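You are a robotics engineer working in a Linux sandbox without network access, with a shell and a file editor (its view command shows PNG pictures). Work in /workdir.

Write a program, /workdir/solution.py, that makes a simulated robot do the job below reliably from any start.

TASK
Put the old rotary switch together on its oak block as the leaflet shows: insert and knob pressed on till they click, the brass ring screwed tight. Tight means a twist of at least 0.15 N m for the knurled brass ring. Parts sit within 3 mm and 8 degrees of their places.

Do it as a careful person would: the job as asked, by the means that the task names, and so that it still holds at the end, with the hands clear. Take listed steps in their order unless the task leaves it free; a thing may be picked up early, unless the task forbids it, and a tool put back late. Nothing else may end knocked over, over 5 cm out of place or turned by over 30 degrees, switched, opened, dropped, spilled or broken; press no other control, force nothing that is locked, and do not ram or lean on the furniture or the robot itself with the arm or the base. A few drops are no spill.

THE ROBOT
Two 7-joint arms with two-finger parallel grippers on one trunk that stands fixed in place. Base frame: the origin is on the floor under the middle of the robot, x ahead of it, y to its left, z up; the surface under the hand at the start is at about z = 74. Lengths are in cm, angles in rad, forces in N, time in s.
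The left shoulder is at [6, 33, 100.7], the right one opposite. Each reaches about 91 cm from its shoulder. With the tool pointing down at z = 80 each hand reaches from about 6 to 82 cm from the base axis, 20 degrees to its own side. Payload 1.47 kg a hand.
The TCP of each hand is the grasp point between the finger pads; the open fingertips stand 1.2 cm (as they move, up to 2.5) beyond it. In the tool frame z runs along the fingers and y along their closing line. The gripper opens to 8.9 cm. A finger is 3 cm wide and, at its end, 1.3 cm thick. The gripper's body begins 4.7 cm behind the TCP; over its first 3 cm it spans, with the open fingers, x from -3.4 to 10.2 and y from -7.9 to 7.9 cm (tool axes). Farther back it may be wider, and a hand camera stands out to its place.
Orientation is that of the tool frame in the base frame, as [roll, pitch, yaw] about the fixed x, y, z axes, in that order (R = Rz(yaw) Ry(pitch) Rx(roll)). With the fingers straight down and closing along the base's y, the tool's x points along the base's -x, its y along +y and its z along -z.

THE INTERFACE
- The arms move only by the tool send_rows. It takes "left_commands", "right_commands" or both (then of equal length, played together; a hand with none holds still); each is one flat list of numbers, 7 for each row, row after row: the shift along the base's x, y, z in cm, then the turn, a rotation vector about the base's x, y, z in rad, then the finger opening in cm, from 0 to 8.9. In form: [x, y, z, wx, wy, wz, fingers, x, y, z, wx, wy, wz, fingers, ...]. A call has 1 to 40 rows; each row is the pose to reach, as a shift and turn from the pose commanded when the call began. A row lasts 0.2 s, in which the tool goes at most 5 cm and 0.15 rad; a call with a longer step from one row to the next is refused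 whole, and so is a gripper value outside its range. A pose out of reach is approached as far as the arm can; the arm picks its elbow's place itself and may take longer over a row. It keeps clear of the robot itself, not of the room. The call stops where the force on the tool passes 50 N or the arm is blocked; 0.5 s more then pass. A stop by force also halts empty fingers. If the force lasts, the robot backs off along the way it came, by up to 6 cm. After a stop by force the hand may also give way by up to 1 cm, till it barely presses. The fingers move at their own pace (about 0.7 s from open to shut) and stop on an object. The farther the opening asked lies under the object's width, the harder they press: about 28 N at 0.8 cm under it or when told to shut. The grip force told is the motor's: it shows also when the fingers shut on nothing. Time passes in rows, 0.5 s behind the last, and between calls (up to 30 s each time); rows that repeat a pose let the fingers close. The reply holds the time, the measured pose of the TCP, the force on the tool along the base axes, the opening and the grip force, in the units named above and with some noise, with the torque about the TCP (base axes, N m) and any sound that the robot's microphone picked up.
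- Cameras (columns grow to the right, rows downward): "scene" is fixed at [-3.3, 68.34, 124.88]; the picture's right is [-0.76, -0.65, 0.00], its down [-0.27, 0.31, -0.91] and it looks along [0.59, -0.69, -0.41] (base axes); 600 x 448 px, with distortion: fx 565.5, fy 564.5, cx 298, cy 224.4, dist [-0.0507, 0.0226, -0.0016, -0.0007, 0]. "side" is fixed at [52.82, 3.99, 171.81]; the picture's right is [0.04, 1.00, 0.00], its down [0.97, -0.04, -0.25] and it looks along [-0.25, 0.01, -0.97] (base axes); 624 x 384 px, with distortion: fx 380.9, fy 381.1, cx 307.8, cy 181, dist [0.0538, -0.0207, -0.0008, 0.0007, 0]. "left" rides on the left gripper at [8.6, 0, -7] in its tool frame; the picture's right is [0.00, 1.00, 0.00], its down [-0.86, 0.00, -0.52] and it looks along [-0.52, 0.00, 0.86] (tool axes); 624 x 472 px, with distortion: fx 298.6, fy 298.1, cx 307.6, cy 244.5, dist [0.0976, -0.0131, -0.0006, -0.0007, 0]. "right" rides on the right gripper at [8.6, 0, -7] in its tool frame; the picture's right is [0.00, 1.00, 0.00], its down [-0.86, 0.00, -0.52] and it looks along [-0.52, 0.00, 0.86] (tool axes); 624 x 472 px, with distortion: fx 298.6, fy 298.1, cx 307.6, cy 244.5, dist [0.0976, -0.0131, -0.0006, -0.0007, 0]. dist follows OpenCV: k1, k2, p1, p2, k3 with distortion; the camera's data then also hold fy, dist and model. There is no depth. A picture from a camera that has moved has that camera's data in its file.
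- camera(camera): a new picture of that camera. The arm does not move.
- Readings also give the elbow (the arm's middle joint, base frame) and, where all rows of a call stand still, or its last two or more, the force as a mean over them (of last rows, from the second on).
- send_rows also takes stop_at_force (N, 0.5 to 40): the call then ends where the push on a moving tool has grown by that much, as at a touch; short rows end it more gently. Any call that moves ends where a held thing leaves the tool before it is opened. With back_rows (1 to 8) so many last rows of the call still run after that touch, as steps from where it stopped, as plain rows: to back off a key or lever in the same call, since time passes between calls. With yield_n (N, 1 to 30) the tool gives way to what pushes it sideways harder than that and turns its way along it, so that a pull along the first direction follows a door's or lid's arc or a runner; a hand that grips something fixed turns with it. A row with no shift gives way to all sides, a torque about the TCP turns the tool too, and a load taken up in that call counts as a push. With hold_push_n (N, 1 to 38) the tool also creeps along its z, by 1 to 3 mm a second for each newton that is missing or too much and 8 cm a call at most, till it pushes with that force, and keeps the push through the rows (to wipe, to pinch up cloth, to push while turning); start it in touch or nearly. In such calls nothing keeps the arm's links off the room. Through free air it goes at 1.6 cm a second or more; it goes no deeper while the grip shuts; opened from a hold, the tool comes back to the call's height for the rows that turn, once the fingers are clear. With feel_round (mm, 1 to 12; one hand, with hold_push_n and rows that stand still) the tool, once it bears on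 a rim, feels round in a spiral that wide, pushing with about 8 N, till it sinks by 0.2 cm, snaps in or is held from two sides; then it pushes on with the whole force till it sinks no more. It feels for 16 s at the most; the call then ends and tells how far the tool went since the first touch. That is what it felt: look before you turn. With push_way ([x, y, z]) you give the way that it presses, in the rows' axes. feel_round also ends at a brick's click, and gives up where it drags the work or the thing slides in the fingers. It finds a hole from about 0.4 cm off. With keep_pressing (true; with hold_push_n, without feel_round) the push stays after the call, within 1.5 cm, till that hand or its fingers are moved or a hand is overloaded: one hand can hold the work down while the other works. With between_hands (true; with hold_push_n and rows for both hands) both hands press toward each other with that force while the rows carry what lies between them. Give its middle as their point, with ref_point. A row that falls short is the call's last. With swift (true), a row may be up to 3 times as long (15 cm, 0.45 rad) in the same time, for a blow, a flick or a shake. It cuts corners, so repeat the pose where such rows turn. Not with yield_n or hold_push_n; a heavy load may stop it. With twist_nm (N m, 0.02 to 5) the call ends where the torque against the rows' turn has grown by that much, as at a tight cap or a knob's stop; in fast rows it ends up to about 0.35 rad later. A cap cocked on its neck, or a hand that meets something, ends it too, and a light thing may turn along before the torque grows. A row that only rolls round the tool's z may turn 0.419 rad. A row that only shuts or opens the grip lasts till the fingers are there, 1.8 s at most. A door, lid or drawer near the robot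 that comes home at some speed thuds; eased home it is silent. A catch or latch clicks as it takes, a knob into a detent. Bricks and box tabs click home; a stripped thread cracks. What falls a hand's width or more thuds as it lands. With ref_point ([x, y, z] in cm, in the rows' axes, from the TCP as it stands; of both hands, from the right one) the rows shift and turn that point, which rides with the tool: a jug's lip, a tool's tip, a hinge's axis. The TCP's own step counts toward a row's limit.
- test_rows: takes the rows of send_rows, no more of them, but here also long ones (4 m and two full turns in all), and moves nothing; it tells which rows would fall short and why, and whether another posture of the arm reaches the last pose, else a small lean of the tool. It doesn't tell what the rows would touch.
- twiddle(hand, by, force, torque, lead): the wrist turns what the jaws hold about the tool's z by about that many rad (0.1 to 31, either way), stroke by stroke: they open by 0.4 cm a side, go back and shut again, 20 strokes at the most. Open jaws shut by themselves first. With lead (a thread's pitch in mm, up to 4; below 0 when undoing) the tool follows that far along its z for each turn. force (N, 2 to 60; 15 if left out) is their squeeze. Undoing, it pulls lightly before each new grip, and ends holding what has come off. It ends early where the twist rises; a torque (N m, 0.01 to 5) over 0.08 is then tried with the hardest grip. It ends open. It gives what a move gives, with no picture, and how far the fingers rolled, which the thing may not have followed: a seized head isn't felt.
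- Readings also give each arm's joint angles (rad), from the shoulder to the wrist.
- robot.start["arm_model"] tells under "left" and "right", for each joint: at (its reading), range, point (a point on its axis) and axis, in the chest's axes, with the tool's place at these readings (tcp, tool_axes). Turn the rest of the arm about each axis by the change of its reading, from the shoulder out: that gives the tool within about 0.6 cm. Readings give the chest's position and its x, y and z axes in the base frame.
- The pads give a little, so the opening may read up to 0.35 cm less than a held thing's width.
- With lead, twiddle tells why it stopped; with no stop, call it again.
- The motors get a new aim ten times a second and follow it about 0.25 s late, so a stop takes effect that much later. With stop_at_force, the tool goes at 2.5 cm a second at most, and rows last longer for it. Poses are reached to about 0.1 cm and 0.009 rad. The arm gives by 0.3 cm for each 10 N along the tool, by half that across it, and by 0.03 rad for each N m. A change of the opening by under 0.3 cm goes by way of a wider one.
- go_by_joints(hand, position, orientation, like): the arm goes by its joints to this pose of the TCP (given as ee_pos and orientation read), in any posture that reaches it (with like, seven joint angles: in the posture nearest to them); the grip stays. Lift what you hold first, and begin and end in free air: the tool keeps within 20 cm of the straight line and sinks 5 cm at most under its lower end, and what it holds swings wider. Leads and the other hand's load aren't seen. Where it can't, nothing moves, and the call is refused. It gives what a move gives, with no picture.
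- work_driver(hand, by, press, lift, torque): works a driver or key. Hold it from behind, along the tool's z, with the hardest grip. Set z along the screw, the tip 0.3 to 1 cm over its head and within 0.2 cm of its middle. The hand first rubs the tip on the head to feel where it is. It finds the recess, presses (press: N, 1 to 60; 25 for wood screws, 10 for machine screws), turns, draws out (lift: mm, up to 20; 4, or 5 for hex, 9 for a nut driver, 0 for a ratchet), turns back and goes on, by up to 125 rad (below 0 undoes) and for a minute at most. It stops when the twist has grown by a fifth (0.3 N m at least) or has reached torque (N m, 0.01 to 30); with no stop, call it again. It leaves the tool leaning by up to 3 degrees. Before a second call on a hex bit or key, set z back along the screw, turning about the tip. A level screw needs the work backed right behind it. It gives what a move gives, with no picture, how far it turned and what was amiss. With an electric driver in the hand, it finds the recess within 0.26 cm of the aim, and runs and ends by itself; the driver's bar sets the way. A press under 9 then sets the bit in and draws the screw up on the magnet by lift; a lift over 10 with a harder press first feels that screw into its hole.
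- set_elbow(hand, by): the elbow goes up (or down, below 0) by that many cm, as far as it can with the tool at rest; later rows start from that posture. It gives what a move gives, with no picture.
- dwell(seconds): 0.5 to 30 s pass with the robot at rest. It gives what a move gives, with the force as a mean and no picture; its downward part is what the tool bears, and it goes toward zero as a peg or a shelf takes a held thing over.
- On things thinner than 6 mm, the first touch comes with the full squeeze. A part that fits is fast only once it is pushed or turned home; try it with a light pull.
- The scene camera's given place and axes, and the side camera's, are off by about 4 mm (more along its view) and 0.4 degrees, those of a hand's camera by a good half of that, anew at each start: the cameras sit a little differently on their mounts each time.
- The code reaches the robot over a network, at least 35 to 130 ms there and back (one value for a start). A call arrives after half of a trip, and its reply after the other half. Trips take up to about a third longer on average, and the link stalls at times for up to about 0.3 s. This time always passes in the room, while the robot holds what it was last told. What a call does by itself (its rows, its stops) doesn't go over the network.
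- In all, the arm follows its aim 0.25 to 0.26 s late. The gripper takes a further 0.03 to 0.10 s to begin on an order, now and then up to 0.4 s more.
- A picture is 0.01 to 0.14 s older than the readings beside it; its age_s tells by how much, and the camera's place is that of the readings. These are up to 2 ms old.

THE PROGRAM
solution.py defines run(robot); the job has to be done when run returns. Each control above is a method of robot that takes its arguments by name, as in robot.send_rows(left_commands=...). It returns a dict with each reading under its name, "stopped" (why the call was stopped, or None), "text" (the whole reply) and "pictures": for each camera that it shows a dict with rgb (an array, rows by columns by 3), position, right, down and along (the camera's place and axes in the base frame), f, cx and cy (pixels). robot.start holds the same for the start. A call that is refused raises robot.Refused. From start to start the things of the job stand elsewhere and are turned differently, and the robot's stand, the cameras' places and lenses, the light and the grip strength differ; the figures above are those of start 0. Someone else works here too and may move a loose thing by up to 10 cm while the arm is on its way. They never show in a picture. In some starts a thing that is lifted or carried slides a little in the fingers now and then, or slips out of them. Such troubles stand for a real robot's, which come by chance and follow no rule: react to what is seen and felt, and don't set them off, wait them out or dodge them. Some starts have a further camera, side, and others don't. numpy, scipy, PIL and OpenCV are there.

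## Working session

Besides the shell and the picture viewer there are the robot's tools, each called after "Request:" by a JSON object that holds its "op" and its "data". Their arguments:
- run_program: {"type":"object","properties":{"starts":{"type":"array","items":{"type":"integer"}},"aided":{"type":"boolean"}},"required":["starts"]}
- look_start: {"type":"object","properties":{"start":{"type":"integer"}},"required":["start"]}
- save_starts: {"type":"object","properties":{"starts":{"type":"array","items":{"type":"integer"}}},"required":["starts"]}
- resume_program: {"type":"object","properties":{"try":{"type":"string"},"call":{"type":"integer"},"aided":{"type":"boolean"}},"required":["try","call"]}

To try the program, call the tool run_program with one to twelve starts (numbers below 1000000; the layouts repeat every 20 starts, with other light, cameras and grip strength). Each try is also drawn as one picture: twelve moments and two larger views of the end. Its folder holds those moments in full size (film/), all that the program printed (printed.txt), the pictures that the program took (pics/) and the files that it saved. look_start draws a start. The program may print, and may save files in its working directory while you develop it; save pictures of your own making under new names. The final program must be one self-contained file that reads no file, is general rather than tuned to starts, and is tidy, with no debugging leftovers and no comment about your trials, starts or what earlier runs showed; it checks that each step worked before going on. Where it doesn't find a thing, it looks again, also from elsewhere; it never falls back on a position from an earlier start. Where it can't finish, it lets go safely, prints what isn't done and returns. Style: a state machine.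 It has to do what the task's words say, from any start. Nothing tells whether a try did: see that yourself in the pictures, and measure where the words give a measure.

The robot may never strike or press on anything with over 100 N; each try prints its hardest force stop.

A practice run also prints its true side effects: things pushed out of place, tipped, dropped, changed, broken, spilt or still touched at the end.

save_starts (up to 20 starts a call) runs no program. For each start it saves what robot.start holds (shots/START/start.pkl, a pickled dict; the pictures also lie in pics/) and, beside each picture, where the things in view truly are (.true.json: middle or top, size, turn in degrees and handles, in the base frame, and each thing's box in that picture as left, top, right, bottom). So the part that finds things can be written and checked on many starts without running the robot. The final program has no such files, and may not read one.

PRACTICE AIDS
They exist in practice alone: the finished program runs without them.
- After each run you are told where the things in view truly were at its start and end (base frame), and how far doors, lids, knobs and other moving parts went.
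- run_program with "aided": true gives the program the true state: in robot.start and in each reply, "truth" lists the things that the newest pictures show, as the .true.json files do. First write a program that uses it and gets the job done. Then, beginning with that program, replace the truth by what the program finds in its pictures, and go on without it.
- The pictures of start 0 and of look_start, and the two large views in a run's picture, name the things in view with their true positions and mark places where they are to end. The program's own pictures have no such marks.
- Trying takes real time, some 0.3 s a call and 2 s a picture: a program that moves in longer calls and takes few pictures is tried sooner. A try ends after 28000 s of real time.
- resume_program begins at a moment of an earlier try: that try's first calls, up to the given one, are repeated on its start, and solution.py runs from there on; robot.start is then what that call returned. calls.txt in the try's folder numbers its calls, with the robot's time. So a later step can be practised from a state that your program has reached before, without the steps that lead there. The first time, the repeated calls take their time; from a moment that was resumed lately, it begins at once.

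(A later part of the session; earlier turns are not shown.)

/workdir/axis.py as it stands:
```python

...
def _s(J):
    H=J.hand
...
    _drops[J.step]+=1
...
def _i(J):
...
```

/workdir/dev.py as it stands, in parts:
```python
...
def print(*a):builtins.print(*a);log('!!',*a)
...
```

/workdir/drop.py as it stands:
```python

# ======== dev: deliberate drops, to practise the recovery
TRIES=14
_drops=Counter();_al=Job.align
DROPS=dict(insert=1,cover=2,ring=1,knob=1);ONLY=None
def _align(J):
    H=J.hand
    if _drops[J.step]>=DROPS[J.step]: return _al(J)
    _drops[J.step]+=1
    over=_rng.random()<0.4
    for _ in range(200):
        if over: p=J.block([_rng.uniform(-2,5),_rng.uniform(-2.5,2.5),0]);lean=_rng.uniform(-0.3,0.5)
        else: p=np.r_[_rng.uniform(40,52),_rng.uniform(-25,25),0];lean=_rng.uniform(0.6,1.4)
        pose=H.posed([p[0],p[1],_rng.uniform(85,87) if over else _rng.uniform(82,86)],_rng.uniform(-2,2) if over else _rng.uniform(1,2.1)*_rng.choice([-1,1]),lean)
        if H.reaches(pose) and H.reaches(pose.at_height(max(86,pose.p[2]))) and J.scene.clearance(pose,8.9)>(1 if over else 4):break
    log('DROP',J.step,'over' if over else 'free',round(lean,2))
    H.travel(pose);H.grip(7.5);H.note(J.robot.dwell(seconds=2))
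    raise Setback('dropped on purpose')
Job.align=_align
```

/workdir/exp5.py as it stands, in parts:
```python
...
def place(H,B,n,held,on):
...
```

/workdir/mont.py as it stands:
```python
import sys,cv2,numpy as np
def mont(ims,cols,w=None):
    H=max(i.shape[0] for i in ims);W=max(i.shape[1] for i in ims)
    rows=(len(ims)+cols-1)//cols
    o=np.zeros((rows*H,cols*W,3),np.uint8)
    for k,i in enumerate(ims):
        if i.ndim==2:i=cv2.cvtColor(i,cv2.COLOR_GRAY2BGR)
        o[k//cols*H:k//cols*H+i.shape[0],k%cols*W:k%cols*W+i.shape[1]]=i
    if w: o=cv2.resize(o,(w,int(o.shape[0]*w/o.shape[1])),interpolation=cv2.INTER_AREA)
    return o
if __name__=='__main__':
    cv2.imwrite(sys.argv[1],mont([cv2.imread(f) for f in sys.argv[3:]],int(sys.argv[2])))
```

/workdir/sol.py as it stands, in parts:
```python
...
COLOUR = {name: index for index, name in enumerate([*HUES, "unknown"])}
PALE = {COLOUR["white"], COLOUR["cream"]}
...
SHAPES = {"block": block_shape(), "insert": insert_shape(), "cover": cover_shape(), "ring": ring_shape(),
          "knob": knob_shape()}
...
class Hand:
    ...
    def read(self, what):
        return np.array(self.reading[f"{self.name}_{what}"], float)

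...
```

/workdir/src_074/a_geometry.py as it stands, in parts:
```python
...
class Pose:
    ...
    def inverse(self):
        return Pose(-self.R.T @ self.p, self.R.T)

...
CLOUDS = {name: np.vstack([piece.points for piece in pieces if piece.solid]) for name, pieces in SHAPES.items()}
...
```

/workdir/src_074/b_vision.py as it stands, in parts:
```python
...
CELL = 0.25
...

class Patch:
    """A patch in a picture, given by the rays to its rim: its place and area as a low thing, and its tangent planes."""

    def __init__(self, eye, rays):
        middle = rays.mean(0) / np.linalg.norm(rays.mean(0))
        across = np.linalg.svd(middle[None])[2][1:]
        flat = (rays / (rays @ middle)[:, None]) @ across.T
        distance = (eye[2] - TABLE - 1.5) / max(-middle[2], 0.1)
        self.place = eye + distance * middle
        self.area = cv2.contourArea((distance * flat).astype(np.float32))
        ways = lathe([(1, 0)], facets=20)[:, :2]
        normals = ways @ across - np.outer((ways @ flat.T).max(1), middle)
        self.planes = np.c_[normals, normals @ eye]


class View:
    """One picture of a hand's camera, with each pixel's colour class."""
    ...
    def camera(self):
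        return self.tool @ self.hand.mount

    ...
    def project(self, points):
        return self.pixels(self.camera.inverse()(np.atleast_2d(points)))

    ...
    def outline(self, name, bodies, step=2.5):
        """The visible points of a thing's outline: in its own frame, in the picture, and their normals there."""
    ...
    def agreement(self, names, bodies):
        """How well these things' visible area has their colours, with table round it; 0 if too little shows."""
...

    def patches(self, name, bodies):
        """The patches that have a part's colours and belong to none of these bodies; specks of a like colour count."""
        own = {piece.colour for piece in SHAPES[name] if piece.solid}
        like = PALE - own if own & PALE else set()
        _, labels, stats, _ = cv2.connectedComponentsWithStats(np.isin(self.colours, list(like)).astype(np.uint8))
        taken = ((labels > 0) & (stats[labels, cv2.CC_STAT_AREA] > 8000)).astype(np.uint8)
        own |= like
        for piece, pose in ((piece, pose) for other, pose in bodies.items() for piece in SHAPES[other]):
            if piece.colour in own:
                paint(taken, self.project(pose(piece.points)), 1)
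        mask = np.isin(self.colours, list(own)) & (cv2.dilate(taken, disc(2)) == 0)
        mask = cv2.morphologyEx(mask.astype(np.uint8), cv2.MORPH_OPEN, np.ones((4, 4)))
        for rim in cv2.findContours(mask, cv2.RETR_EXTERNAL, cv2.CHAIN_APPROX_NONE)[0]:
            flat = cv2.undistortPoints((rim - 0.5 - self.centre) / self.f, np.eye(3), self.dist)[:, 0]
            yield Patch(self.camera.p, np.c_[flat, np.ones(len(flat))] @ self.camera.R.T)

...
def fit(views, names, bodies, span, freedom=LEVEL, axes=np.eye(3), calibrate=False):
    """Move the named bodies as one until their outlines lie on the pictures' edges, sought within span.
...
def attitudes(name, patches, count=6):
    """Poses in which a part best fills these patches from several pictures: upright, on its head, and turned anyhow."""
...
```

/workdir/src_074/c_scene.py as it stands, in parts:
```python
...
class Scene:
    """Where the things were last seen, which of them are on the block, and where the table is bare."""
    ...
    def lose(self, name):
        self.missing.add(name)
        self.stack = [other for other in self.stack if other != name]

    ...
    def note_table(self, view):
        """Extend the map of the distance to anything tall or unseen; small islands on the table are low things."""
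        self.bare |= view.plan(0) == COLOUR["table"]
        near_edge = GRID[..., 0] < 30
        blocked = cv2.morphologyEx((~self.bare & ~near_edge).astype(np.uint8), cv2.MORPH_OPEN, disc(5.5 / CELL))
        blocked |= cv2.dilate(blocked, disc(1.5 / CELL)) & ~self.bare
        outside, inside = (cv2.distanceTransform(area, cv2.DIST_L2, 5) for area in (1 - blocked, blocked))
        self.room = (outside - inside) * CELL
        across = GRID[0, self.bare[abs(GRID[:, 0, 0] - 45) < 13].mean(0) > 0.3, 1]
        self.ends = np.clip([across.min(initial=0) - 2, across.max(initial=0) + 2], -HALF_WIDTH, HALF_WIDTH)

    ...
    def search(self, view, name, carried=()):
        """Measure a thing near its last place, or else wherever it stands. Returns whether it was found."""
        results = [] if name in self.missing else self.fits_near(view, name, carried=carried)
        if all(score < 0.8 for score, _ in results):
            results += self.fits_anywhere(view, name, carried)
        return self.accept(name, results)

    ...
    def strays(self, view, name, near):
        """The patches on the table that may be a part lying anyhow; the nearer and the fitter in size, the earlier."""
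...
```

View /workdir/runs/074_start551/film.png

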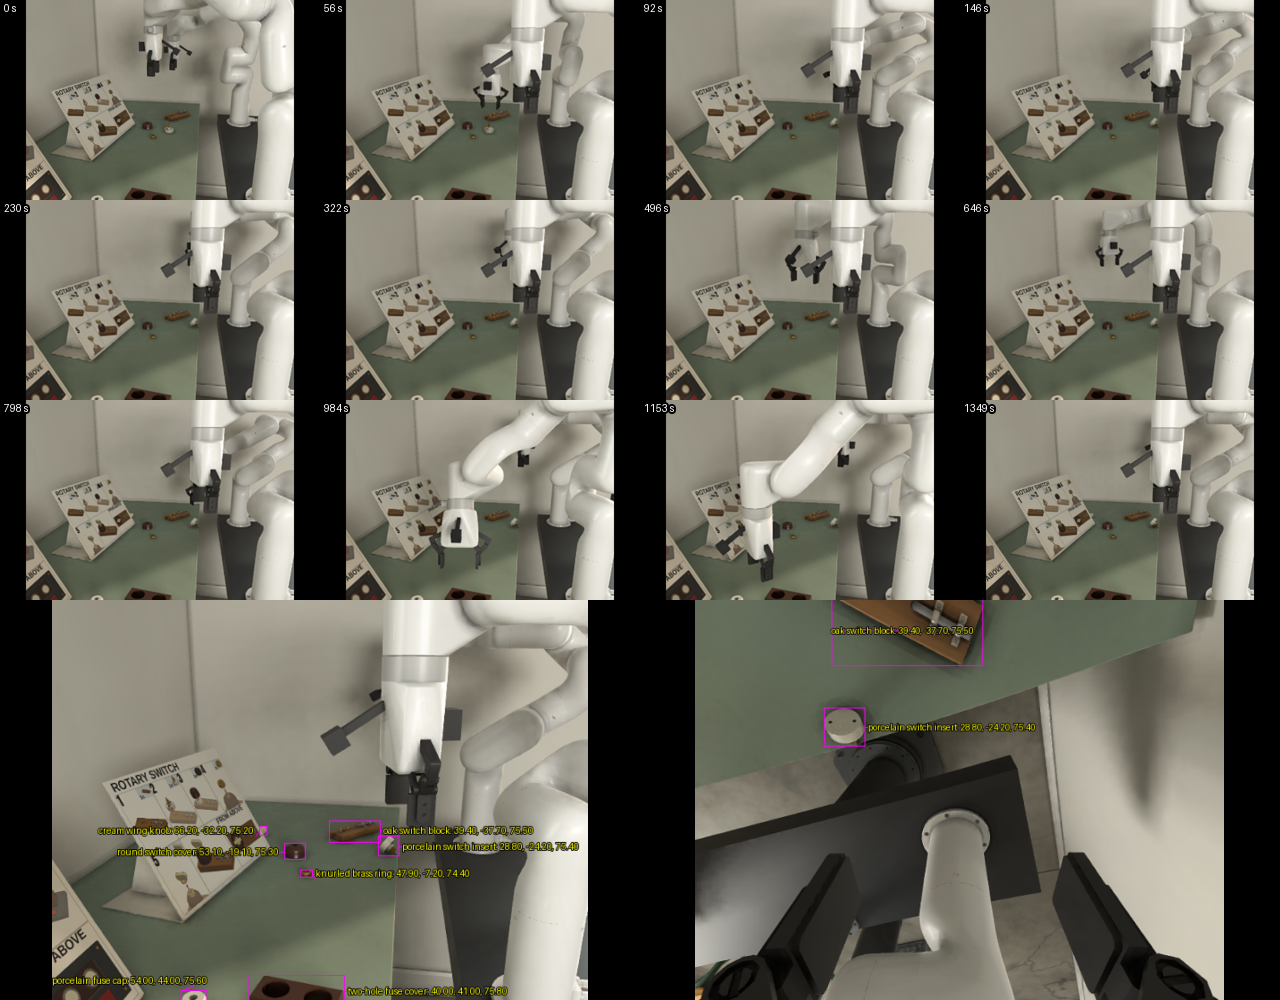

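```bash
cd /workdir; ls runs/074_start551/pics | head -70 | tr '\n' ' '; cat runs/074_start551/pics/$(ls runs/074_start551/pics | grep json | sed -n 20p); echo; cat off.py; cat t30.py; cat dev.py
```

```text
000_left.json 000_left.png 000_right.json 000_right.png 000_scene.json 000_scene.png 000_side.json 000_side.png 008_left.json 008_left.png 015_right.json 015_right.png 021_right.json 021_right.png 024_right.json 024_right.png 028_right.json 028_right.png 030_right.json 030_right.png 033_right.json 033_right.png 038_right.json 038_right.png 040_right.json 040_right.png 045_right.json 045_right.png 047_right.json 047_right.png 050_right.json 050_right.png 061_right.json 061_right.png 068_right.json 068_right.png 070_right.json 070_right.png 075_right.json 075_right.png 079_right.json 079_right.png 081_right.json 081_right.png 086_right.json 086_right.png 091_right.json 091_right.png 095_right.json 095_right.png 097_right.json 097_right.png 101_right.json 101_right.png 107_right.json 107_right.png 114_right.json 114_right.png 116_right.json 116_right.png 121_right.json 121_right.png 124_right.json 124_right.png 127_right.json 127_right.png 131_right.json 131_right.png 134_right.json 134_right.png {"position": [39.42, -35.33, 90.16], "right": [-0.7443, -0.6678, 0.004], "down": [-0.4665, 0.5243, 0.7124], "along": [-0.4778, 0.5284, -0.7018], "f": 298.6, "cx": 307.6, "cy": 244.5, "fy": 298.1, "dist": [0.0976, -0.0131, -0.0006, -0.0007, 0], "model": "radial", "age_s": 0.025}
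import pickle,glob,sys,os
import numpy as np,cv2
from mont import mont
class FH:
    def __init__(s,m): s.mount=m;s.calibrated=False
def loadv(M,f,hand=None):
    d=pickle.load(open(f,'rb'))
    if d.get('jpg') is not None:d['rgb']=cv2.imdecode(d['jpg'],1)
    h=hand or FH(M.Pose(*d['mount']))
    v=M.View(d,h,M.Pose(*d['tool']),d['opening']);v.truth=d.get('truth');v.d=d
    return v
NAMES={'oak switch block':'block','porcelain switch insert':'insert','round switch cover':'cover','knurled brass ring':'ring','cream wing knob':'knob'}
def tposes(M,truth):
    o={}
    for t in truth:
        if t['name'] in NAMES:
            n=NAMES[t['name']];a=np.radians(t['yaw']);c=np.array(t['centre'],float);c[2]=t['foot_top_z'][0]
            if n=='block': c[:2]-=4.3*np.array([np.cos(a),np.sin(a)])
            o[n]=M.upright(c,a)
    return o
def draw(v,names,B,n=450,pad=16):
    u=np.vstack([v.outline(k,B)[1] for k in names])
    if not len(u): return np.zeros((n,n,3),np.uint8)
    lo=u.min(0);hi=u.max(0);m=(lo+hi)/2;k=n/((hi-lo).max()+pad)
    A=np.array([[k,0,n/2-k*m[0]],[0,k,n/2-k*m[1]]])
    im=cv2.warpAffine(np.ascontiguousarray(v.rgb[...,::-1]),A,(n,n),flags=cv2.INTER_CUBIC)
    for q in u: cv2.circle(im,tuple(np.round((A@[*q,1])*8).astype(int).tolist()),9,(255,0,255),-1,cv2.LINE_AA,3)
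    return im
import sys,glob,pickle,numpy as np,sol as M,sol_prev as P,off
for run in ('073_start434','073_start435','073_start428','073_start429'):
    S={m:m.Scene() for m in (M,P)};res={m:[0,0,0] for m in (M,P)}
    for f in sorted(glob.glob(f'runs/{run}/v*.pkl')):
        d=pickle.load(open(f,'rb'))
        if not(d['who'].startswith(('survey','find')) or d['who'].startswith('look_round<ex')):continue
        T=off.tposes(M,d['truth'] or []);name=d['step']
        out=[]
        for m in (M,P):
            v=off.loadv(m,f);s=S[m]
            if not d['who'].startswith('look_round'):s.note_table(v)
            if d['who'].startswith('survey') or name not in ('knob','insert') or name not in T:continue
            s.bodies={k:m.Pose(*b) for k,b in d['bodies'].items()};s.stack=d['stack'];s.missing=d['missing']
            ps=s.strays(v,name,s.bodies[name].p);good=[np.linalg.norm((p.place-T[name].p)[:2])<5 for p in ps]
            res[m][0]+=1;res[m][1]+=any(good[:2]);res[m][2]+=len(good)-sum(good)
    print(run,'new',res[M],'old',res[P],flush=True)


# ======== dev logging
import pickle,sys,builtins,time,traceback
_LOG=open('log.txt','w',buffering=1)
def log(*a):builtins.print(*a,file=_LOG)
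def print(*a):builtins.print(*a);log('!!',*a)
NAMES={'oak switch block':'block','porcelain switch insert':'insert','round switch cover':'cover','knurled brass ring':'ring','cream wing knob':'knob'}
Pose.__repr__=lambda s:f"<{np.round(s.p,2).tolist()} {np.degrees(s.yaw):.1f}>"
def true_poses(r):
    o={}
    for t in r.get('truth') or []:
        if t['name'] in NAMES:
            n=NAMES[t['name']];a=np.radians(t['yaw']);c=np.array(t['centre'],float);c[2]=t['foot_top_z'][0]
            if n=='block': c[:2]-=4.3*np.array([np.cos(a),np.sin(a)])
            o[n]=upright(c,a);o[n].tl=t['tilt']
    return o
JOB=[None];NPIC=[0]
def who():
    f=sys._getframe(2);o=[]
    while f and len(o)<2:
        if f.f_code.co_name not in('send','note','_note','_look','look','run','_st','<listcomp>','<genexpr>','<lambda>'):o.append(f.f_code.co_name)
        f=f.f_back
    return '<'.join(o)
def show(tag,H):
    r=H.reading;J=JOB[0]
    extra=[l.split(';')[0] for l in r['text'].split('\n') if not l.startswith(('left_','right_','chest','time','left joints','right joints'))]
    T=true_poses(r);tr=''
    st=J.steps[0] if J.steps else ''
    for n in ['block']+(['insert','ring'] if st=='screw' else [st]):
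        if n in T:
            q=T[n];tr+=f" {n}={np.round(q.p,2).tolist()}/{np.degrees(q.yaw):.0f}/{q.tl}"
            if n==st and np.linalg.norm(q.p-H.pose.p)<7:tr+=f" inhand={np.round(H.pose.inverse()(q.p),2).tolist()}"
    p=H.pose
    log(f"  [{r['time']:.0f}] {H.name[0]} {tag} {np.round(p.p,2).tolist()} y{np.degrees(p.yaw):.0f} F{H.read('contact_force').tolist()} Tz{H.read('wrist_torque')[2]} o{H.opening} g{H.read('grip_force'):.0f} E{np.round(H.read('elbow')).astype(int).tolist()} j{H.read('joint angles')[6]:.1f}{tr}",'|' if extra else '',*extra)
_n0,_v0,_a0,_j0,_m0,_fit0=Hand.note,View.__init__,Scene.accept,Job.__init__,Job.measure_held,fit
def _note(H,reply):
    w=who()
    try:return _n0(H,reply)
    finally:show(w,H)
def _view(v,picture,H,tool,opening):
    _v0(v,picture,H,tool,opening);tag=f'v{NPIC[0]:03d}';NPIC[0]+=1;J=JOB[0]
    pickle.dump(dict(jpg=cv2.imencode('.jpg',picture['rgb'],[1,96,cv2.IMWRITE_JPEG_SAMPLING_FACTOR,cv2.IMWRITE_JPEG_SAMPLING_FACTOR_444])[1],f=v.f[0],fy=v.f[1],cx=v.centre[0],cy=v.centre[1],dist=v.dist,tool=(tool.p,tool.R),mount=(H.mount.p,H.mount.R),opening=opening,hand=H.name,truth=H.reading.get('truth'),who=who(),
        bodies={k:(b.p,b.R) for k,b in J.scene.bodies.items()},stack=list(J.scene.stack),missing=set(J.scene.missing),held=J.held and (J.held.p,J.held.R),step=J.steps[0] if J.steps else None),open(tag+'.pkl','wb'))
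    log('  LOOK',tag,who())
def _accept(S,name,results,least=0.55):
    ok=_a0(S,name,results,least);T=true_poses(JOB[0].hand.reading if JOB[0].hand else JOB[0].robot.start)
    e=f" err={np.round(S.bodies[name].p-T[name].p,2).tolist()}/{np.degrees(wrap(S.bodies[name].yaw-T[name].yaw,np.pi)):.0f}" if ok and name in T else ''
    log('  SEE',sys._getframe(1).f_code.co_name,name,ok,sorted((round(s,2) for s,_ in results),reverse=True)[:3],S.bodies[name] if ok else '',e);return ok
def _held(J,*a):
    _m0(J,*a);log('  HELD',J.held)
def fit(views,names,bodies,*a,**k):
    m=views[0].hand.mount if views else None
    b,q=_fit0(views,names,bodies,*a,**k);c=sys._getframe(1).f_code.co_name
    if c!='judge':log('  FIT',c,names[0],round(q,2),b[names[0]],*([np.round((m.inverse()@views[0].hand.mount).p,2),len(views)] if k.get('calibrate') else []))
    return b,q
def _init(J,robot):_j0(J,robot);JOB[0]=J
Hand.note,View.__init__,Scene.accept,Job.__init__,Job.measure_held=_note,_view,_accept,_init,_held
def _wrapstate(n):
    f=getattr(Job,n)
    def _st(J,*a):
        log('==',n.upper(),J.steps[0],f'clicks {J.clicks} turns {J.turns:.2f}');return f(J,*a)
    setattr(Job,n,_st)
for _s in State:
    if hasattr(Job,_s.name.lower()):_wrapstate(_s.name.lower())
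_run0=run
def run(robot):
    t=time.time()
    try:_run0(robot)
    except Exception:print(traceback.format_exc()[-1200:])
    J=JOB[0];print('sounds',dict(J.sounds),'real',round(time.time()-t),'sim',max(h.reading['time'] for h in J.hands),'pics',NPIC[0])
```

```bash
cd /workdir; cat > t31.py <<'E'
import sys,glob,json,numpy as np,cv2,sol as M
from scipy.spatial.transform import Rotation
class FH:
    def __init__(s,m): s.mount=m;s.calibrated=False
def nominal():
    R=Rotation.from_matrix(np.c_[[0,1,0],[-0.857,0,-0.515],[-0.515,0,0.857]]).as_matrix()
    return M.Pose([8.6,0,-7],R)
def load(f,h):
    d=json.load(open(f));d['rgb']=cv2.imread(f[:-4]+'png')[...,::-1].copy()
    cam=M.Pose(d['position'],Rotation.from_matrix(np.c_[d['right'],d['down'],d['along']]).as_matrix())
    v=M.View(d,h,cam@nominal().inverse(),8.9);v.rgb=d['rgb'];v.tag=f.split('/')[-1][:-5];return v
if __name__=='__main__':
    h=FH(nominal())
    fs=[f for f in sorted(glob.glob('runs/074_start551/pics/*.json')) if 'left' in f or 'right' in f]
    P=np.array([28.8,-24.2,75.4]);ims=[]
    for f in fs[14:62]:
        v=load(f,h);u=v.project(P)[0]
        im=np.ascontiguousarray(v.rgb[...,::-1]);cv2.circle(im,tuple(int(x) for x in np.clip(u,-999,999)),50,(255,0,255),2)
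        im=cv2.resize(im,None,fx=.33,fy=.33,interpolation=cv2.INTER_AREA);cv2.putText(im,v.tag,(2,12),0,.45,(0,255,255),1);ims.append(im)
    cv2.imwrite('tmp/g.png',np.vstack([np.hstack(ims[i:i+8]) for i in range(0,48,8)]))
E
python t31.py
```

```text
(no output)
```

View /workdir/tmp/g.png

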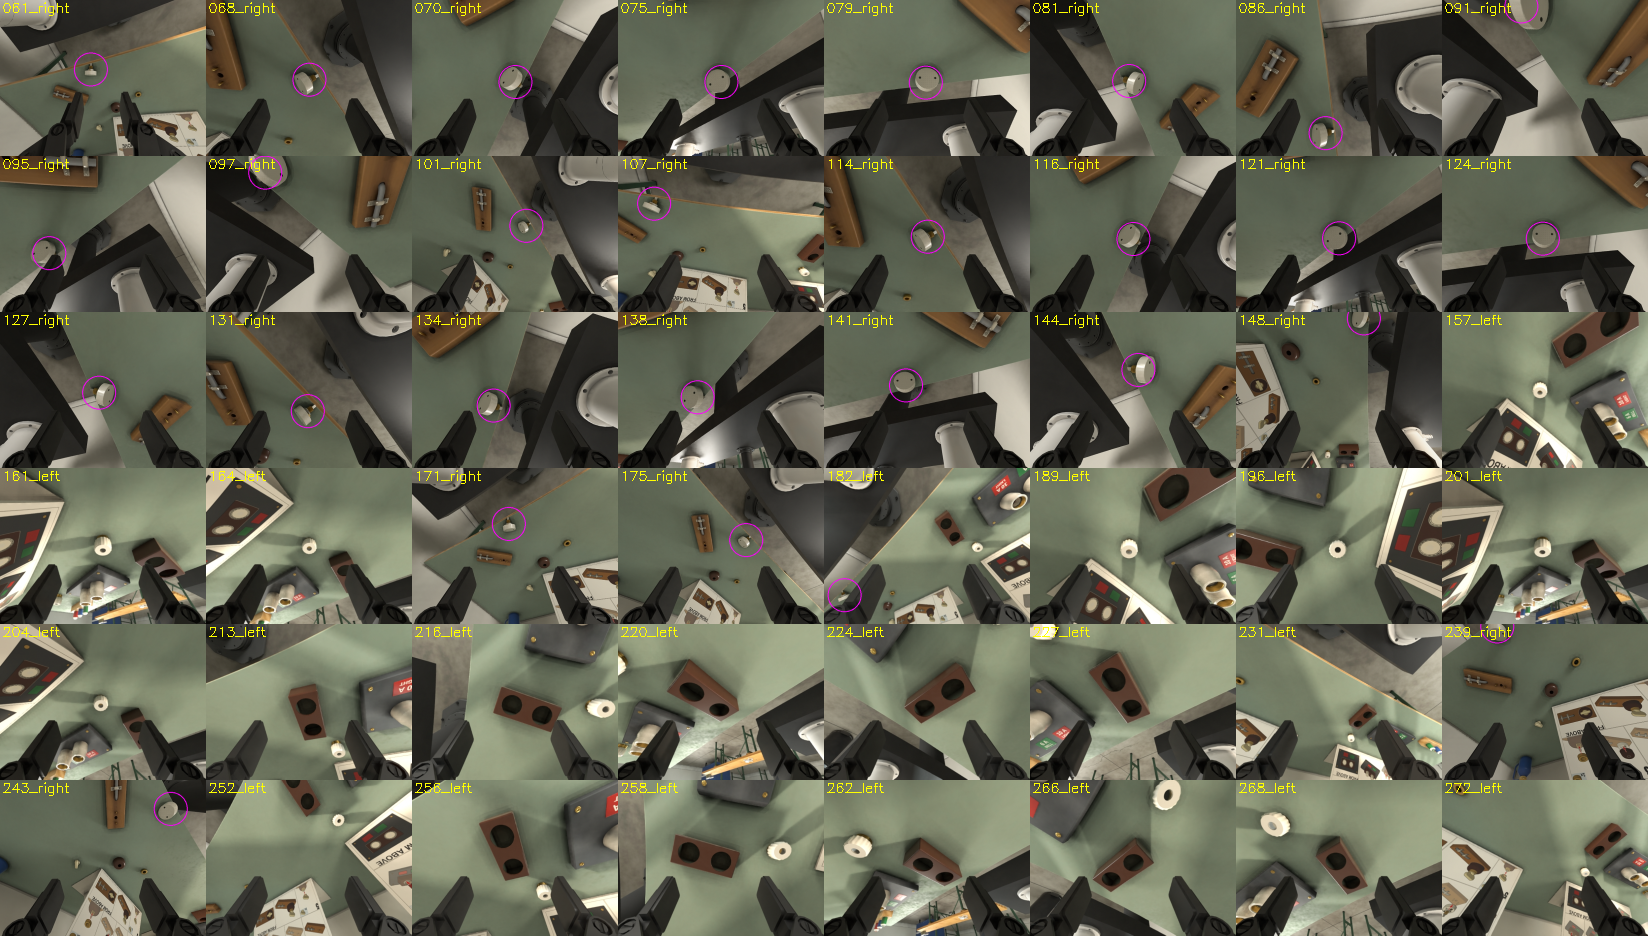

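```bash
cd /workdir; cat > t32.py <<'E'
import sys,glob,json,numpy as np,cv2,sol as M,t31,off
from mont import mont
h=t31.FH(t31.nominal());D='runs/074_start551/pics/'
L=lambda t:t31.load(D+t+'.json',h)
S=M.Scene()
for t in ('000_left','000_right','008_left','015_right'):
    v=L(t);S.note_table(v)
    if 'right' in t:
        for n in sorted(S.missing):S.search(v,n)
vs=[L(f'{k:03d}_right') for k in (21,24,28,30,33)]
[S.search(v,'block') for v in vs]
b,q=M.fit(vs,S.stack,S.present,1.0,calibrate=True);S.bodies.update(b);h.calibrated=True
print('cal',q,{k:p.p.round(1) for k,p in S.bodies.items()},S.ends)
S.lose('insert')
spot=np.array([29.5,-24.2,75.5]);name='insert';rows=[]
pal=np.array([[0,120,0],[255,255,255],[150,220,255],[30,100,200],[20,20,110],[0,220,220],[255,0,0],[60,60,60]],np.uint8)
for ks in ((68,70,75,79,81),(114,116,121,124,127),(131,134,138,141,144)):
    views=[L(f'{k:03d}_right') for k in ks]
    for v in views:print(v.tag,[(p.place.round(1).tolist(),round(p.area,1)) for p in S.strays(v,name,spot)[:2]])
    patches=[p for v in views for p in S.strays(v,name,spot)[:1] if np.linalg.norm(p.place-spot)<8]
    best=None
    for g in M.attitudes(name,patches) if len(patches)>1 else ():
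        B,q=M.fit(views,[name],{**S.present,name:g},0.4,M.FREE)
        col=[round(v.agreement([name],B),2) for v in views];p=B[name]
        print('  ',p.p.round(1),round(p.tilt,2),'q',round(q,2),col,'low',round(p(M.CLOUDS[name])[:,2].min()-74,2))
        if best is None or q>best[0]:best=q,B
    r=[];r2=[]
    for v in views:
        u=v.project(spot)[0].astype(int);A=np.array([[2.,0,150-2*u[0]],[0,2.,150-2*u[1]]])
        im=cv2.warpAffine(np.ascontiguousarray(v.rgb[...,::-1]),A,(300,300))
        if best:
            for q in v.outline(name,best[1])[1]:cv2.circle(im,tuple((A@[*q,1]).astype(int).tolist()),1,(255,0,255),-1)
        r.append(im);r2.append(cv2.warpAffine(pal[v.colours],A,(300,300),flags=0))
    rows+=[np.hstack(r),np.hstack(r2)]
cv2.imwrite('tmp/g.png',np.vstack(rows[:4]))
E
python t32.py
```

```text
cal 0.9944881889763779 {'block': array([ 42.2, -34.5,  74. ]), 'cover': array([ 52.8, -19.4,  74. ]), 'knob': array([ 65.9, -32.3,  74. ]), 'insert': array([ 41.6, -15.5,  74. ])} [-55.    41.25]
068_right []
070_right []
075_right []
079_right []
081_right []
114_right []
116_right []
121_right []
124_right []
127_right []
131_right [([29.3, -24.1, 75.5], 12.9)]
134_right []
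138_right []
141_right []
144_right []
```

View /workdir/tmp/g.png

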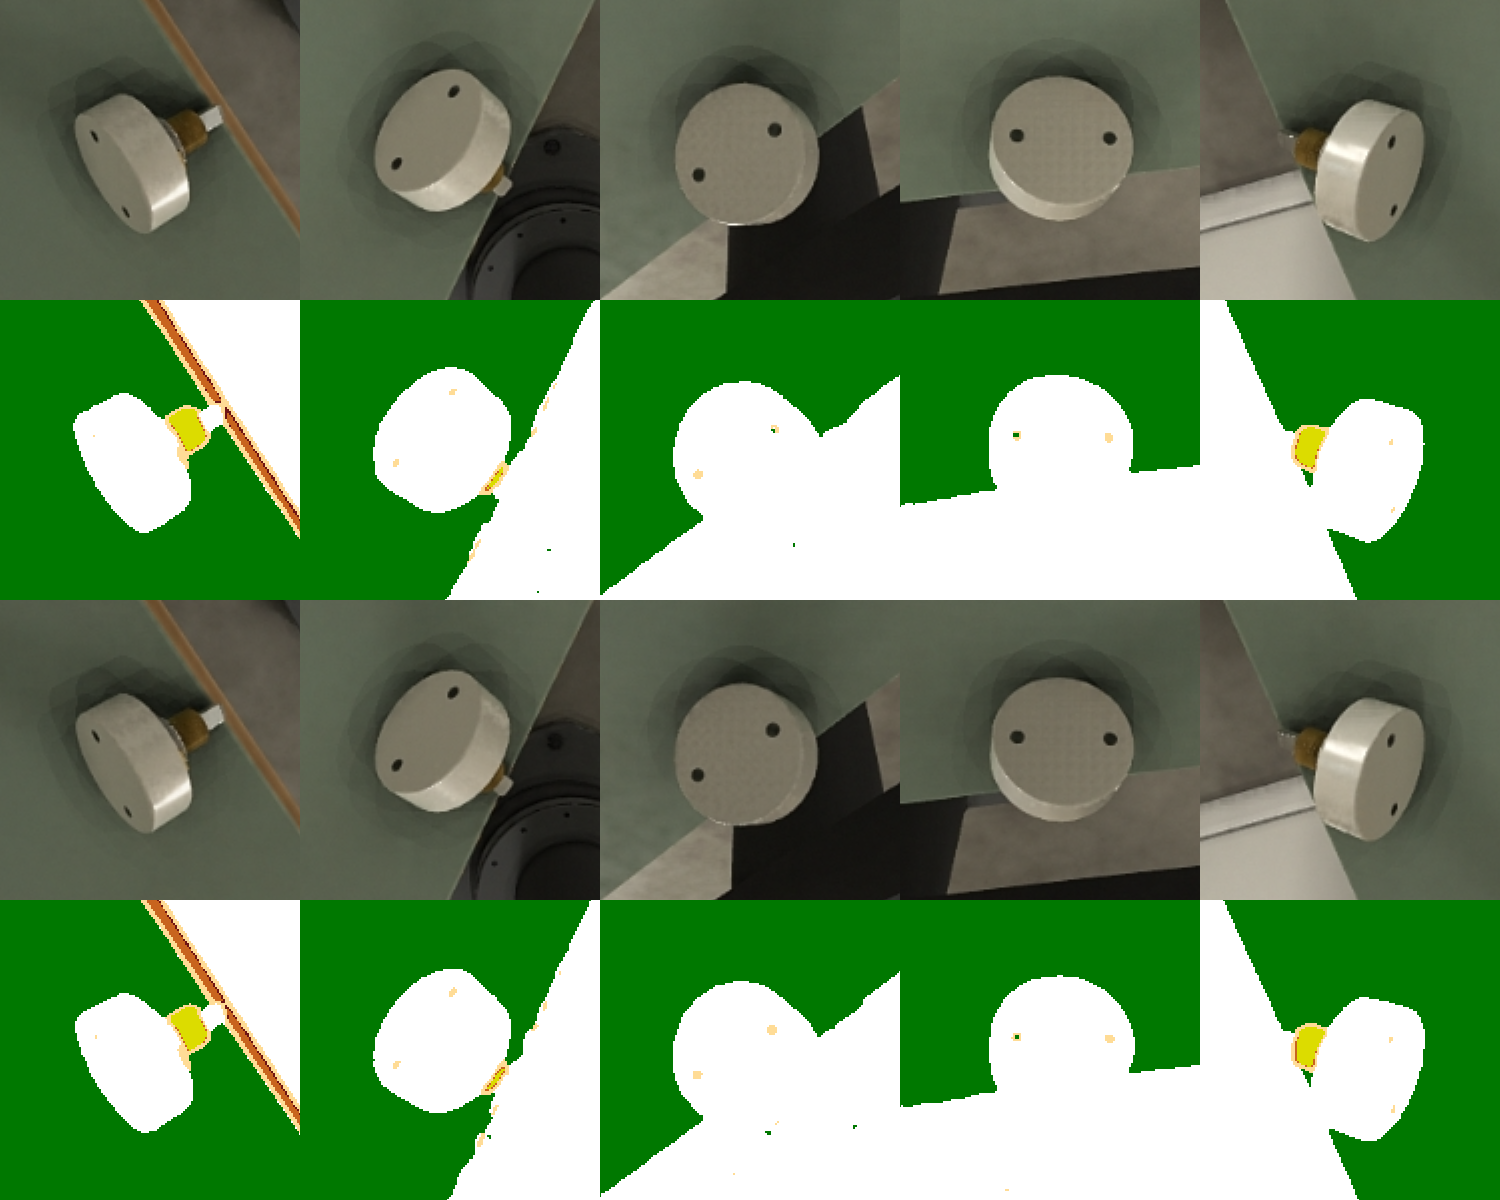

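```bash
cd /workdir; cp sol.py sol_prev.py; ls runs | tail -40 | tr '\n' ' '; for r in runs/07[123]*; do echo $r $(ls $r/v*.pkl 2>/dev/null | wc -l); done
python - <<'E'
s=open('src/b_vision.py').read()
old=s[s.index("    def patches(self, name, bodies):"):s.index("        for piece, pose in ((piece, pose) for other, pose in bodies.items() for piece in SHAPES[other]):")]
new='''    def backdrop(self, radius=70):
        """The large pale areas, such as the floor and the leaflet, but for what juts out from them over the table."""
        beside = np.pad(~large(self.colours == COLOUR["table"]), radius, "edge")
        wide = depth(depth(beside) < radius) < radius + 2
        return wide[radius:-radius, radius:-radius] & np.any([large(self.colours == pale) for pale in PALE], axis=0)

    def patches(self, name, bodies):
        """The patches that have a part's colours, or like ones, and belong to none of these bodies."""
        own = {piece.colour for piece in SHAPES[name] if piece.solid}
        own |= PALE if own & PALE else set()
        taken = self.backdrop().astype(np.uint8)
'''
s=s.replace(old,new)
s=s.replace('''class Patch:''','''def depth(mask):
    return cv2.distanceTransform(mask.astype(np.uint8), cv2.DIST_L2, 5)


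def large(mask):
    """Those connected areas of a mask that are larger than any part looks."""
    _, labels, stats, _ = cv2.connectedComponentsWithStats(mask.astype(np.uint8))
    return mask & (stats[labels, cv2.CC_STAT_AREA] > 8000)


class Patch:''')
open('src/b_vision.py','w').write(s)
s=open('src/c_scene.py').read()
s=s.replace('''        outside, inside = (cv2.distanceTransform(area, cv2.DIST_L2, 5) for area in (1 - blocked, blocked))
        self.room = (outside - inside) * CELL
''','''        self.room = (depth(1 - blocked) - depth(blocked)) * CELL
''')
open('src/c_scene.py','w').write(s)
E
./build.sh; python lint.py; python t32.py
```

```text
071_start400 071_start401 071_start402 071_start403 071_start404 071_start405 071_start406 071_start407 071_start408 071_start409 072_start420 072_start421 072_start422 072_start423 072_start424 072_start425 072_start426 072_start427 073_start428 073_start429 073_start430 073_start431 073_start432 073_start433 073_start434 073_start435 073_start436 073_start437 074_start540 074_start541 074_start542 074_start543 074_start544 074_start545 074_start546 074_start547 074_start548 074_start549 074_start550 074_start551 runs/071_start400 0
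runs/071_start401 0
runs/071_start402 0
runs/071_start403 0
runs/071_start404 0
runs/071_start405 0
runs/071_start406 0
runs/071_start407 0
runs/071_start408 0
runs/071_start409 0
runs/072_start420 0
runs/072_start421 0
runs/072_start422 0
runs/072_start423 0
runs/072_start424 0
runs/072_start425 0
runs/072_start426 0
runs/072_start427 0
runs/073_start428 125
runs/073_start429 96
runs/073_start430 86
runs/073_start431 78
runs/073_start432 72
runs/073_start433 78
runs/073_start434 205
runs/073_start435 121
runs/073_start436 88
runs/073_start437 75
undefined set()
never read {'CHECK'}
long [] lines 1618
cal 0.9944881889763779 {'block': array([ 42.2, -34.5,  74. ]), 'cover': array([ 52.8, -19.4,  74. ]), 'knob': array([ 65.9, -32.3,  74. ]), 'insert': array([ 41.6, -15.5,  74. ])} [-55.    41.25]
068_right [([29.4, -24.1, 75.5], 15.5)]
070_right [([29.8, -24.4, 75.5], 17.7)]
075_right [([30.4, -24.4, 75.5], 10.1)]
079_right [([30.3, -24.6, 75.5], 11.9)]
081_right [([29.7, -24.9, 75.5], 14.8)]
   [ 29.7 -24.5  74.8] 0.04 q 0.4 [np.float32(0.57), np.float32(0.83), np.float64(0.7), np.float64(0.84), np.float32(0.65)] low 0.71
   [ 30.3 -24.9  78.3] 2.97 q 0.31 [np.float32(0.5), np.float32(0.72), np.float64(0.62), np.float64(0.79), np.float32(0.57)] low -0.58
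   [ 30.7 -24.8  76.8] 2.16 q 0.98 [np.float32(0.89), np.float32(0.87), np.float64(0.8), np.float64(0.83), np.float32(0.88)] low -0.06
   [ 29.5 -24.4  75.8] 0.84 q 0.49 [np.float32(0.74), np.float32(0.77), np.float64(0.8), np.float64(0.84), np.float32(0.73)] low 0.14
   [ 29.9 -24.   75.3] 0.51 q 0.43 [np.float32(0.58), np.float32(0.8), np.float64(0.8), np.float64(0.8), np.float32(0.65)] low 0.25
   [ 29.5 -24.8  75.2] 0.45 q 0.44 [np.float32(0.57), np.float32(0.78), np.float64(0.68), np.float64(0.84), np.float32(0.7)] low 0.19
   [ 30.5 -25.2  77. ] 2.26 q 0.62 [np.float32(0.63), np.float32(0.79), np.float64(0.8), np.float64(0.83), np.float32(0.75)] low -0.26
   [ 30.3 -24.3  75.2] 0.5 q 0.39 [np.float32(0.59), np.float32(0.79), np.float64(0.7), np.float64(0.75), np.float32(0.64)] low 0.08
114_right [([29.4, -24.1, 75.5], 15.5)]
116_right [([29.8, -24.3, 75.5], 17.5)]
121_right [([30.5, -24.3, 75.5], 10.1)]
124_right [([30.2, -24.6, 75.5], 12.0)]
127_right [([29.7, -24.8, 75.5], 14.9)]
   [ 29.7 -24.5  74.8] 0.05 q 0.4 [np.float32(0.57), np.float32(0.82), np.float64(0.69), np.float64(0.84), np.float32(0.66)] low 0.7
   [ 30.3 -24.9  78. ] 3.01 q 0.39 [np.float32(0.53), np.float32(0.74), np.float64(0.73), np.float64(0.81), np.float32(0.6)] low -0.85
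   [ 30.7 -24.8  76.8] 2.16 q 0.98 [np.float32(0.88), np.float32(0.87), np.float64(0.81), np.float64(0.84), np.float32(0.89)] low -0.12
   [ 29.5 -24.4  75.9] 0.98 q 0.6 [np.float32(0.74), np.float32(0.78), np.float64(0.81), np.float64(0.84), np.float32(0.78)] low 0.04
   [ 29.8 -24.1  75.3] 0.5 q 0.43 [np.float32(0.59), np.float32(0.79), np.float64(0.81), np.float64(0.81), np.float32(0.66)] low 0.28
   [ 30.5 -25.2  77.1] 2.27 q 0.64 [np.float32(0.63), np.float32(0.78), np.float64(0.81), np.float64(0.84), np.float32(0.76)] low -0.27
   [ 29.5 -24.9  75.2] 0.48 q 0.44 [np.float32(0.58), np.float32(0.76), np.float64(0.68), np.float64(0.84), np.float32(0.71)] low 0.15
   [ 30.2 -24.2  74.9] 0.45 q 0.41 [np.float32(0.6), np.float32(0.8), np.float64(0.74), np.float64(0.75), np.float32(0.63)] low -0.03
131_right [([29.3, -24.1, 75.5], 12.9)]
134_right [([29.8, -24.1, 75.5], 16.7)]
138_right [([30.2, -23.7, 75.5], 14.6)]
141_right [([30.1, -24.4, 75.5], 14.9)]
144_right [([29.8, -24.7, 75.5], 16.2)]
   [ 29.8 -24.1  74.2] 0.02 q 0.35 [np.float32(0.46), np.float32(0.74), np.float32(0.73), np.float32(0.85), np.float32(0.59)] low 0.13
   [ 29.9 -24.9  78.9] 3.08 q 0.19 [np.float32(0.33), np.float32(0.58), np.float64(0.58), np.float64(0.55), np.float32(0.48)] low -0.02
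   [ 30.7 -24.8  76.8] 2.16 q 0.96 [np.float32(0.83), np.float32(0.88), np.float32(0.88), np.float32(0.9), np.float32(0.9)] low -0.13
   [ 29.9 -24.   75.4] 0.62 q 0.43 [np.float32(0.46), np.float32(0.69), np.float32(0.84), np.float32(0.88), np.float32(0.65)] low 0.1
   [ 30.4 -25.1  76.7] 2.16 q 0.53 [np.float32(0.57), np.float32(0.73), np.float32(0.85), np.float32(0.89), np.float32(0.73)] low -0.05
   [ 29.4 -24.2  75.3] 0.61 q 0.37 [np.float32(0.55), np.float32(0.68), np.float32(0.8), np.float32(0.89), np.float32(0.65)] low 0.05
   [ 29.7 -24.3  74.7] 0.16 q 0.4 [np.float32(0.46), np.float32(0.7), np.float32(0.77), np.float32(0.87), np.float32(0.63)] low 0.3
   [ 30.3 -24.1  75.1] 0.56 q 0.37 [np.float32(0.45), np.float32(0.72), np.float64(0.77), np.float32(0.86), np.float32(0.62)] low -0.13
```

View /workdir/tmp/g.png

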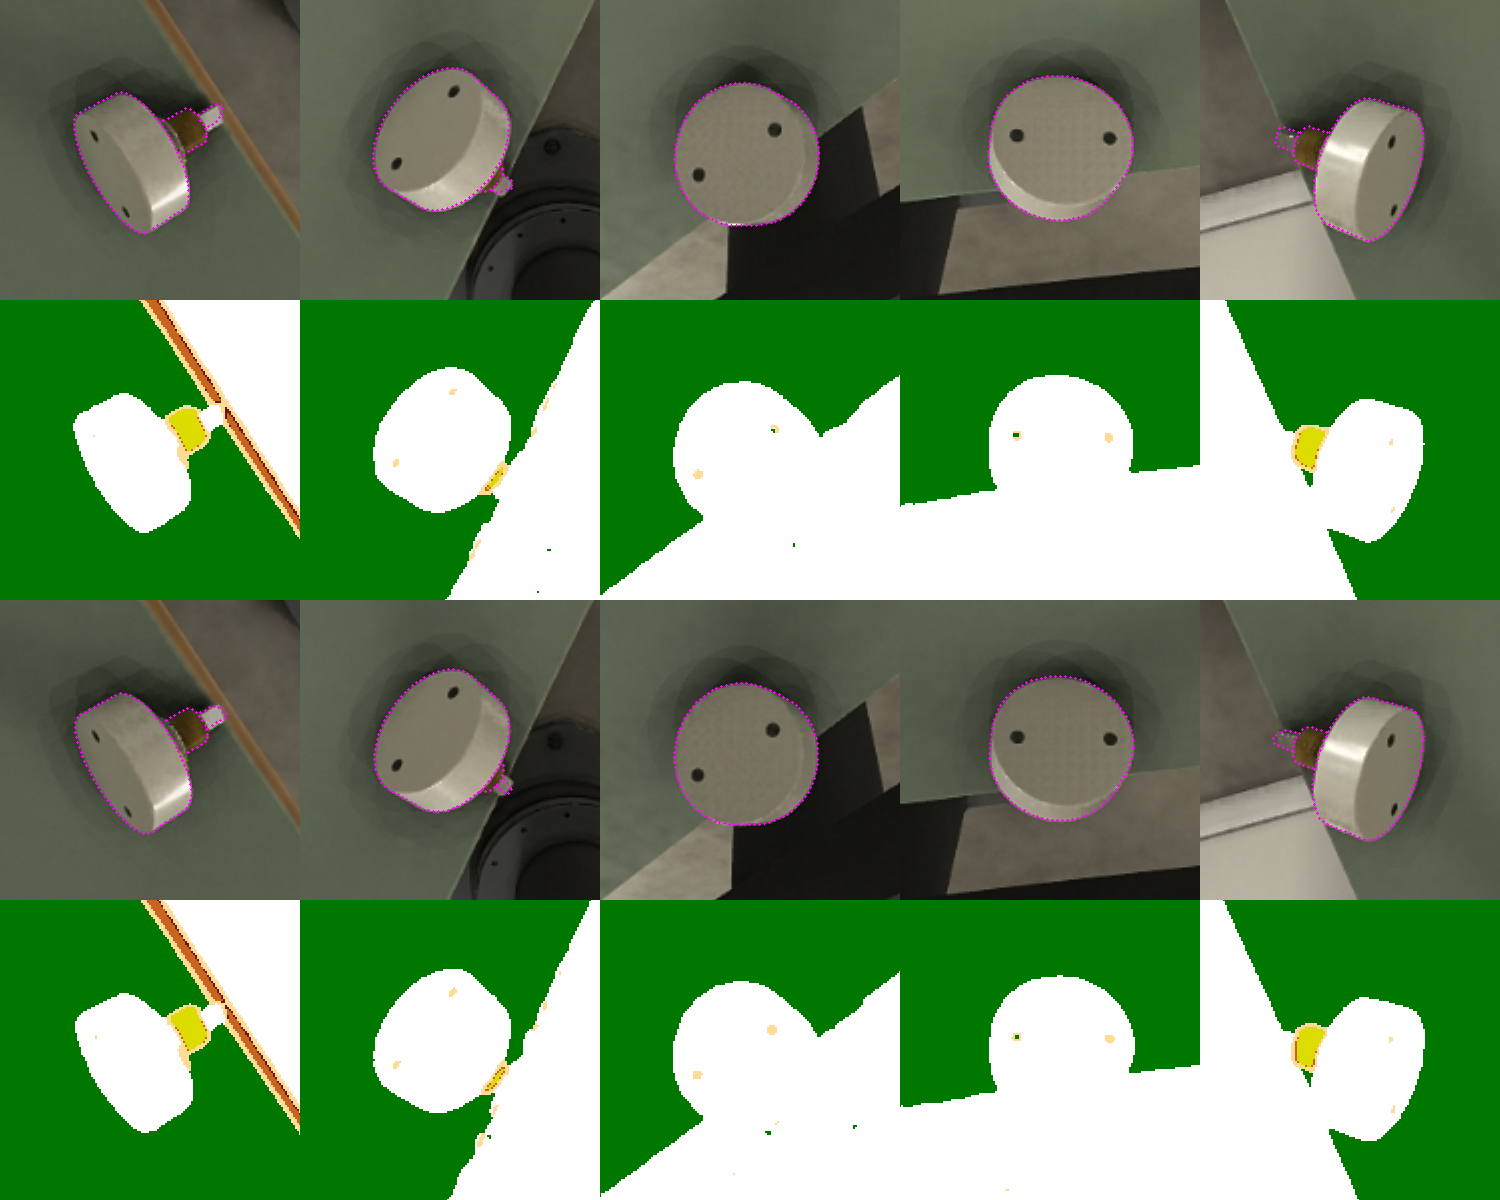

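```bash
cd /workdir; sed -i "s/for run in ('073_start434','073_start435','073_start428','073_start429'):/for run in [f'073_start{k}' for k in range(428,438)]:/" t30.py; time python t30.py
cat > t33.py <<'E'
import sys,glob,numpy as np,sol as M,sol_prev as P,t31
D='runs/074_start551/pics/'
for m in (M,P):
    t31.M=m;h=t31.FH(t31.nominal());L=lambda t:t31.load(D+t+'.json',h);S=m.Scene()
    for t in ('000_left','000_right','008_left','015_right'):
        v=L(t);S.note_table(v)
        for n in sorted(S.missing):S.search(v,n)
    S.lose('insert');n=good=bad=0;fp=[]
    for f in sorted(glob.glob(D+'*.json')):
        if int(f.split('/')[-1].split('_')[0])<60:continue
        v=t31.load(f,h)
        if v.camera.p[2]<105:continue
        S.note_table(v);ps=S.strays(v,'insert',np.array([41,-16,74.]))[:2]
        g=[np.linalg.norm(p.place[:2]-(29.5,-24.2))<4 for p in ps];n+=1;good+=any(g);bad+=len(g)-sum(g)
        fp+=[tuple((p.place[:2]/4).round().astype(int)*4) for p,k in zip(ps,g) if not k]
    from collections import Counter
    print(m.__name__,n,good,bad,[(tuple(map(int,a)),b) for a,b in Counter(fp).most_common()])
E
python t33.py; cat drop.py; cat axis.py
```

```text
073_start428 new [32, 27, np.int64(13)] old [32, 27, np.int64(11)]
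073_start429 new [22, 19, np.int64(19)] old [22, 19, np.int64(17)]
073_start430 new [10, 7, np.int64(5)] old [10, 7, np.int64(5)]
073_start431 new [10, 7, np.int64(3)] old [10, 7, np.int64(4)]
073_start432 new [10, 6, np.int64(4)] old [10, 6, np.int64(4)]
073_start433 new [16, 13, np.int64(11)] old [16, 13, np.int64(11)]
073_start434 new [141, 45, np.int64(405)] old [141, 45, np.int64(325)]
073_start435 new [48, 46, np.int64(27)] old [48, 46, np.int64(25)]
073_start436 new [11, 6, np.int64(9)] old [11, 6, np.int64(7)]
073_start437 new [10, 8, np.int64(13)] old [10, 8, np.int64(11)]
sol 66 45 67 [((52, 44), 15), ((56, 44), 7), ((64, 44), 6), ((44, 40), 4), ((60, -20), 3), ((24, -28), 2), ((28, -36), 2), ((100, -20), 2), ((68, 40), 2), ((40, 44), 2), ((32, 8), 2), ((36, 44), 2), ((80, -32), 2), ((88, -48), 2), ((56, 40), 2), ((64, -4), 2), ((44, -36), 1), ((60, -24), 1), ((36, 40), 1), ((28, 44), 1), ((76, 40), 1), ((24, -36), 1), ((100, -24), 1), ((28, 48), 1), ((84, -4), 1), ((44, 0), 1)]
sol_prev 66 8 66 [((52, 44), 17), ((44, 40), 11), ((56, 44), 9), ((40, 44), 4), ((24, -36), 2), ((24, -28), 2), ((100, -44), 2), ((36, 40), 2), ((76, 40), 2), ((68, 40), 2), ((32, 8), 2), ((36, 44), 2), ((56, 40), 2), ((40, 40), 2), ((64, -4), 2), ((100, -24), 1), ((48, 52), 1), ((44, 0), 1)]

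# ======== dev: deliberate drops, to practise the recovery
TRIES=14
_drops=Counter();_al=Job.align
DROPS=dict(insert=1,cover=2,ring=1,knob=1);ONLY=None
def _align(J):
    H=J.hand
    if _drops[J.step]>=DROPS[J.step]: return _al(J)
    _drops[J.step]+=1
    over=_rng.random()<0.4
    for _ in range(200):
        if over: p=J.block([_rng.uniform(-2,5),_rng.uniform(-2.5,2.5),0]);lean=_rng.uniform(-0.3,0.5)
        else: p=np.r_[_rng.uniform(40,52),_rng.uniform(-25,25),0];lean=_rng.uniform(0.6,1.4)
        pose=H.posed([p[0],p[1],_rng.uniform(85,87) if over else _rng.uniform(82,86)],_rng.uniform(-2,2) if over else _rng.uniform(1,2.1)*_rng.choice([-1,1]),lean)
        if H.reaches(pose) and H.reaches(pose.at_height(max(86,pose.p[2]))) and J.scene.clearance(pose,8.9)>(1 if over else 4):break
    log('DROP',J.step,'over' if over else 'free',round(lean,2))
    H.travel(pose);H.grip(7.5);H.note(J.robot.dwell(seconds=2))
    raise Setback('dropped on purpose')
Job.align=_align

# ======== dev: the part leaves the fingers over its place, or the first look at it leaves a doubt
_drops=Counter();_seat=Job.seat;_insp=Job.inspect;_ss=Scene.search_stack
MODE={n:str(_rng.choice(['axis','hover','doubt'],p=[.4,.35,.25])) for n in PARTS}
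def _s(J):
    H=J.hand
    if _drops[J.step] or MODE[J.step]=='doubt': return _seat(J)
    _drops[J.step]+=1
    if MODE[J.step]=='hover':H.move(H.aim.shifted([*_rng.normal(0,0.12,2),2.0]))
    log('DROP',J.step,MODE[J.step]);H.grip(H.opening+2);H.asked=0.0;H.grip(H.opening+0.5);H.note(J.robot.dwell(seconds=1))
    raise Setback('dropped on purpose, '+MODE[J.step])
def _i(J):
    if MODE[J.step]!='doubt' or _drops[J.step]:return _insp(J)
    _drops[J.step]+=1;Scene.search_stack=lambda *a:False;log('DROP',J.step,'doubt')
    try:return _insp(J)
    finally:Scene.search_stack=_ss
Job.seat=_s;Job.inspect=_i
real	1m57.287s
user	2m8.636s
sys	0m9.768s
```

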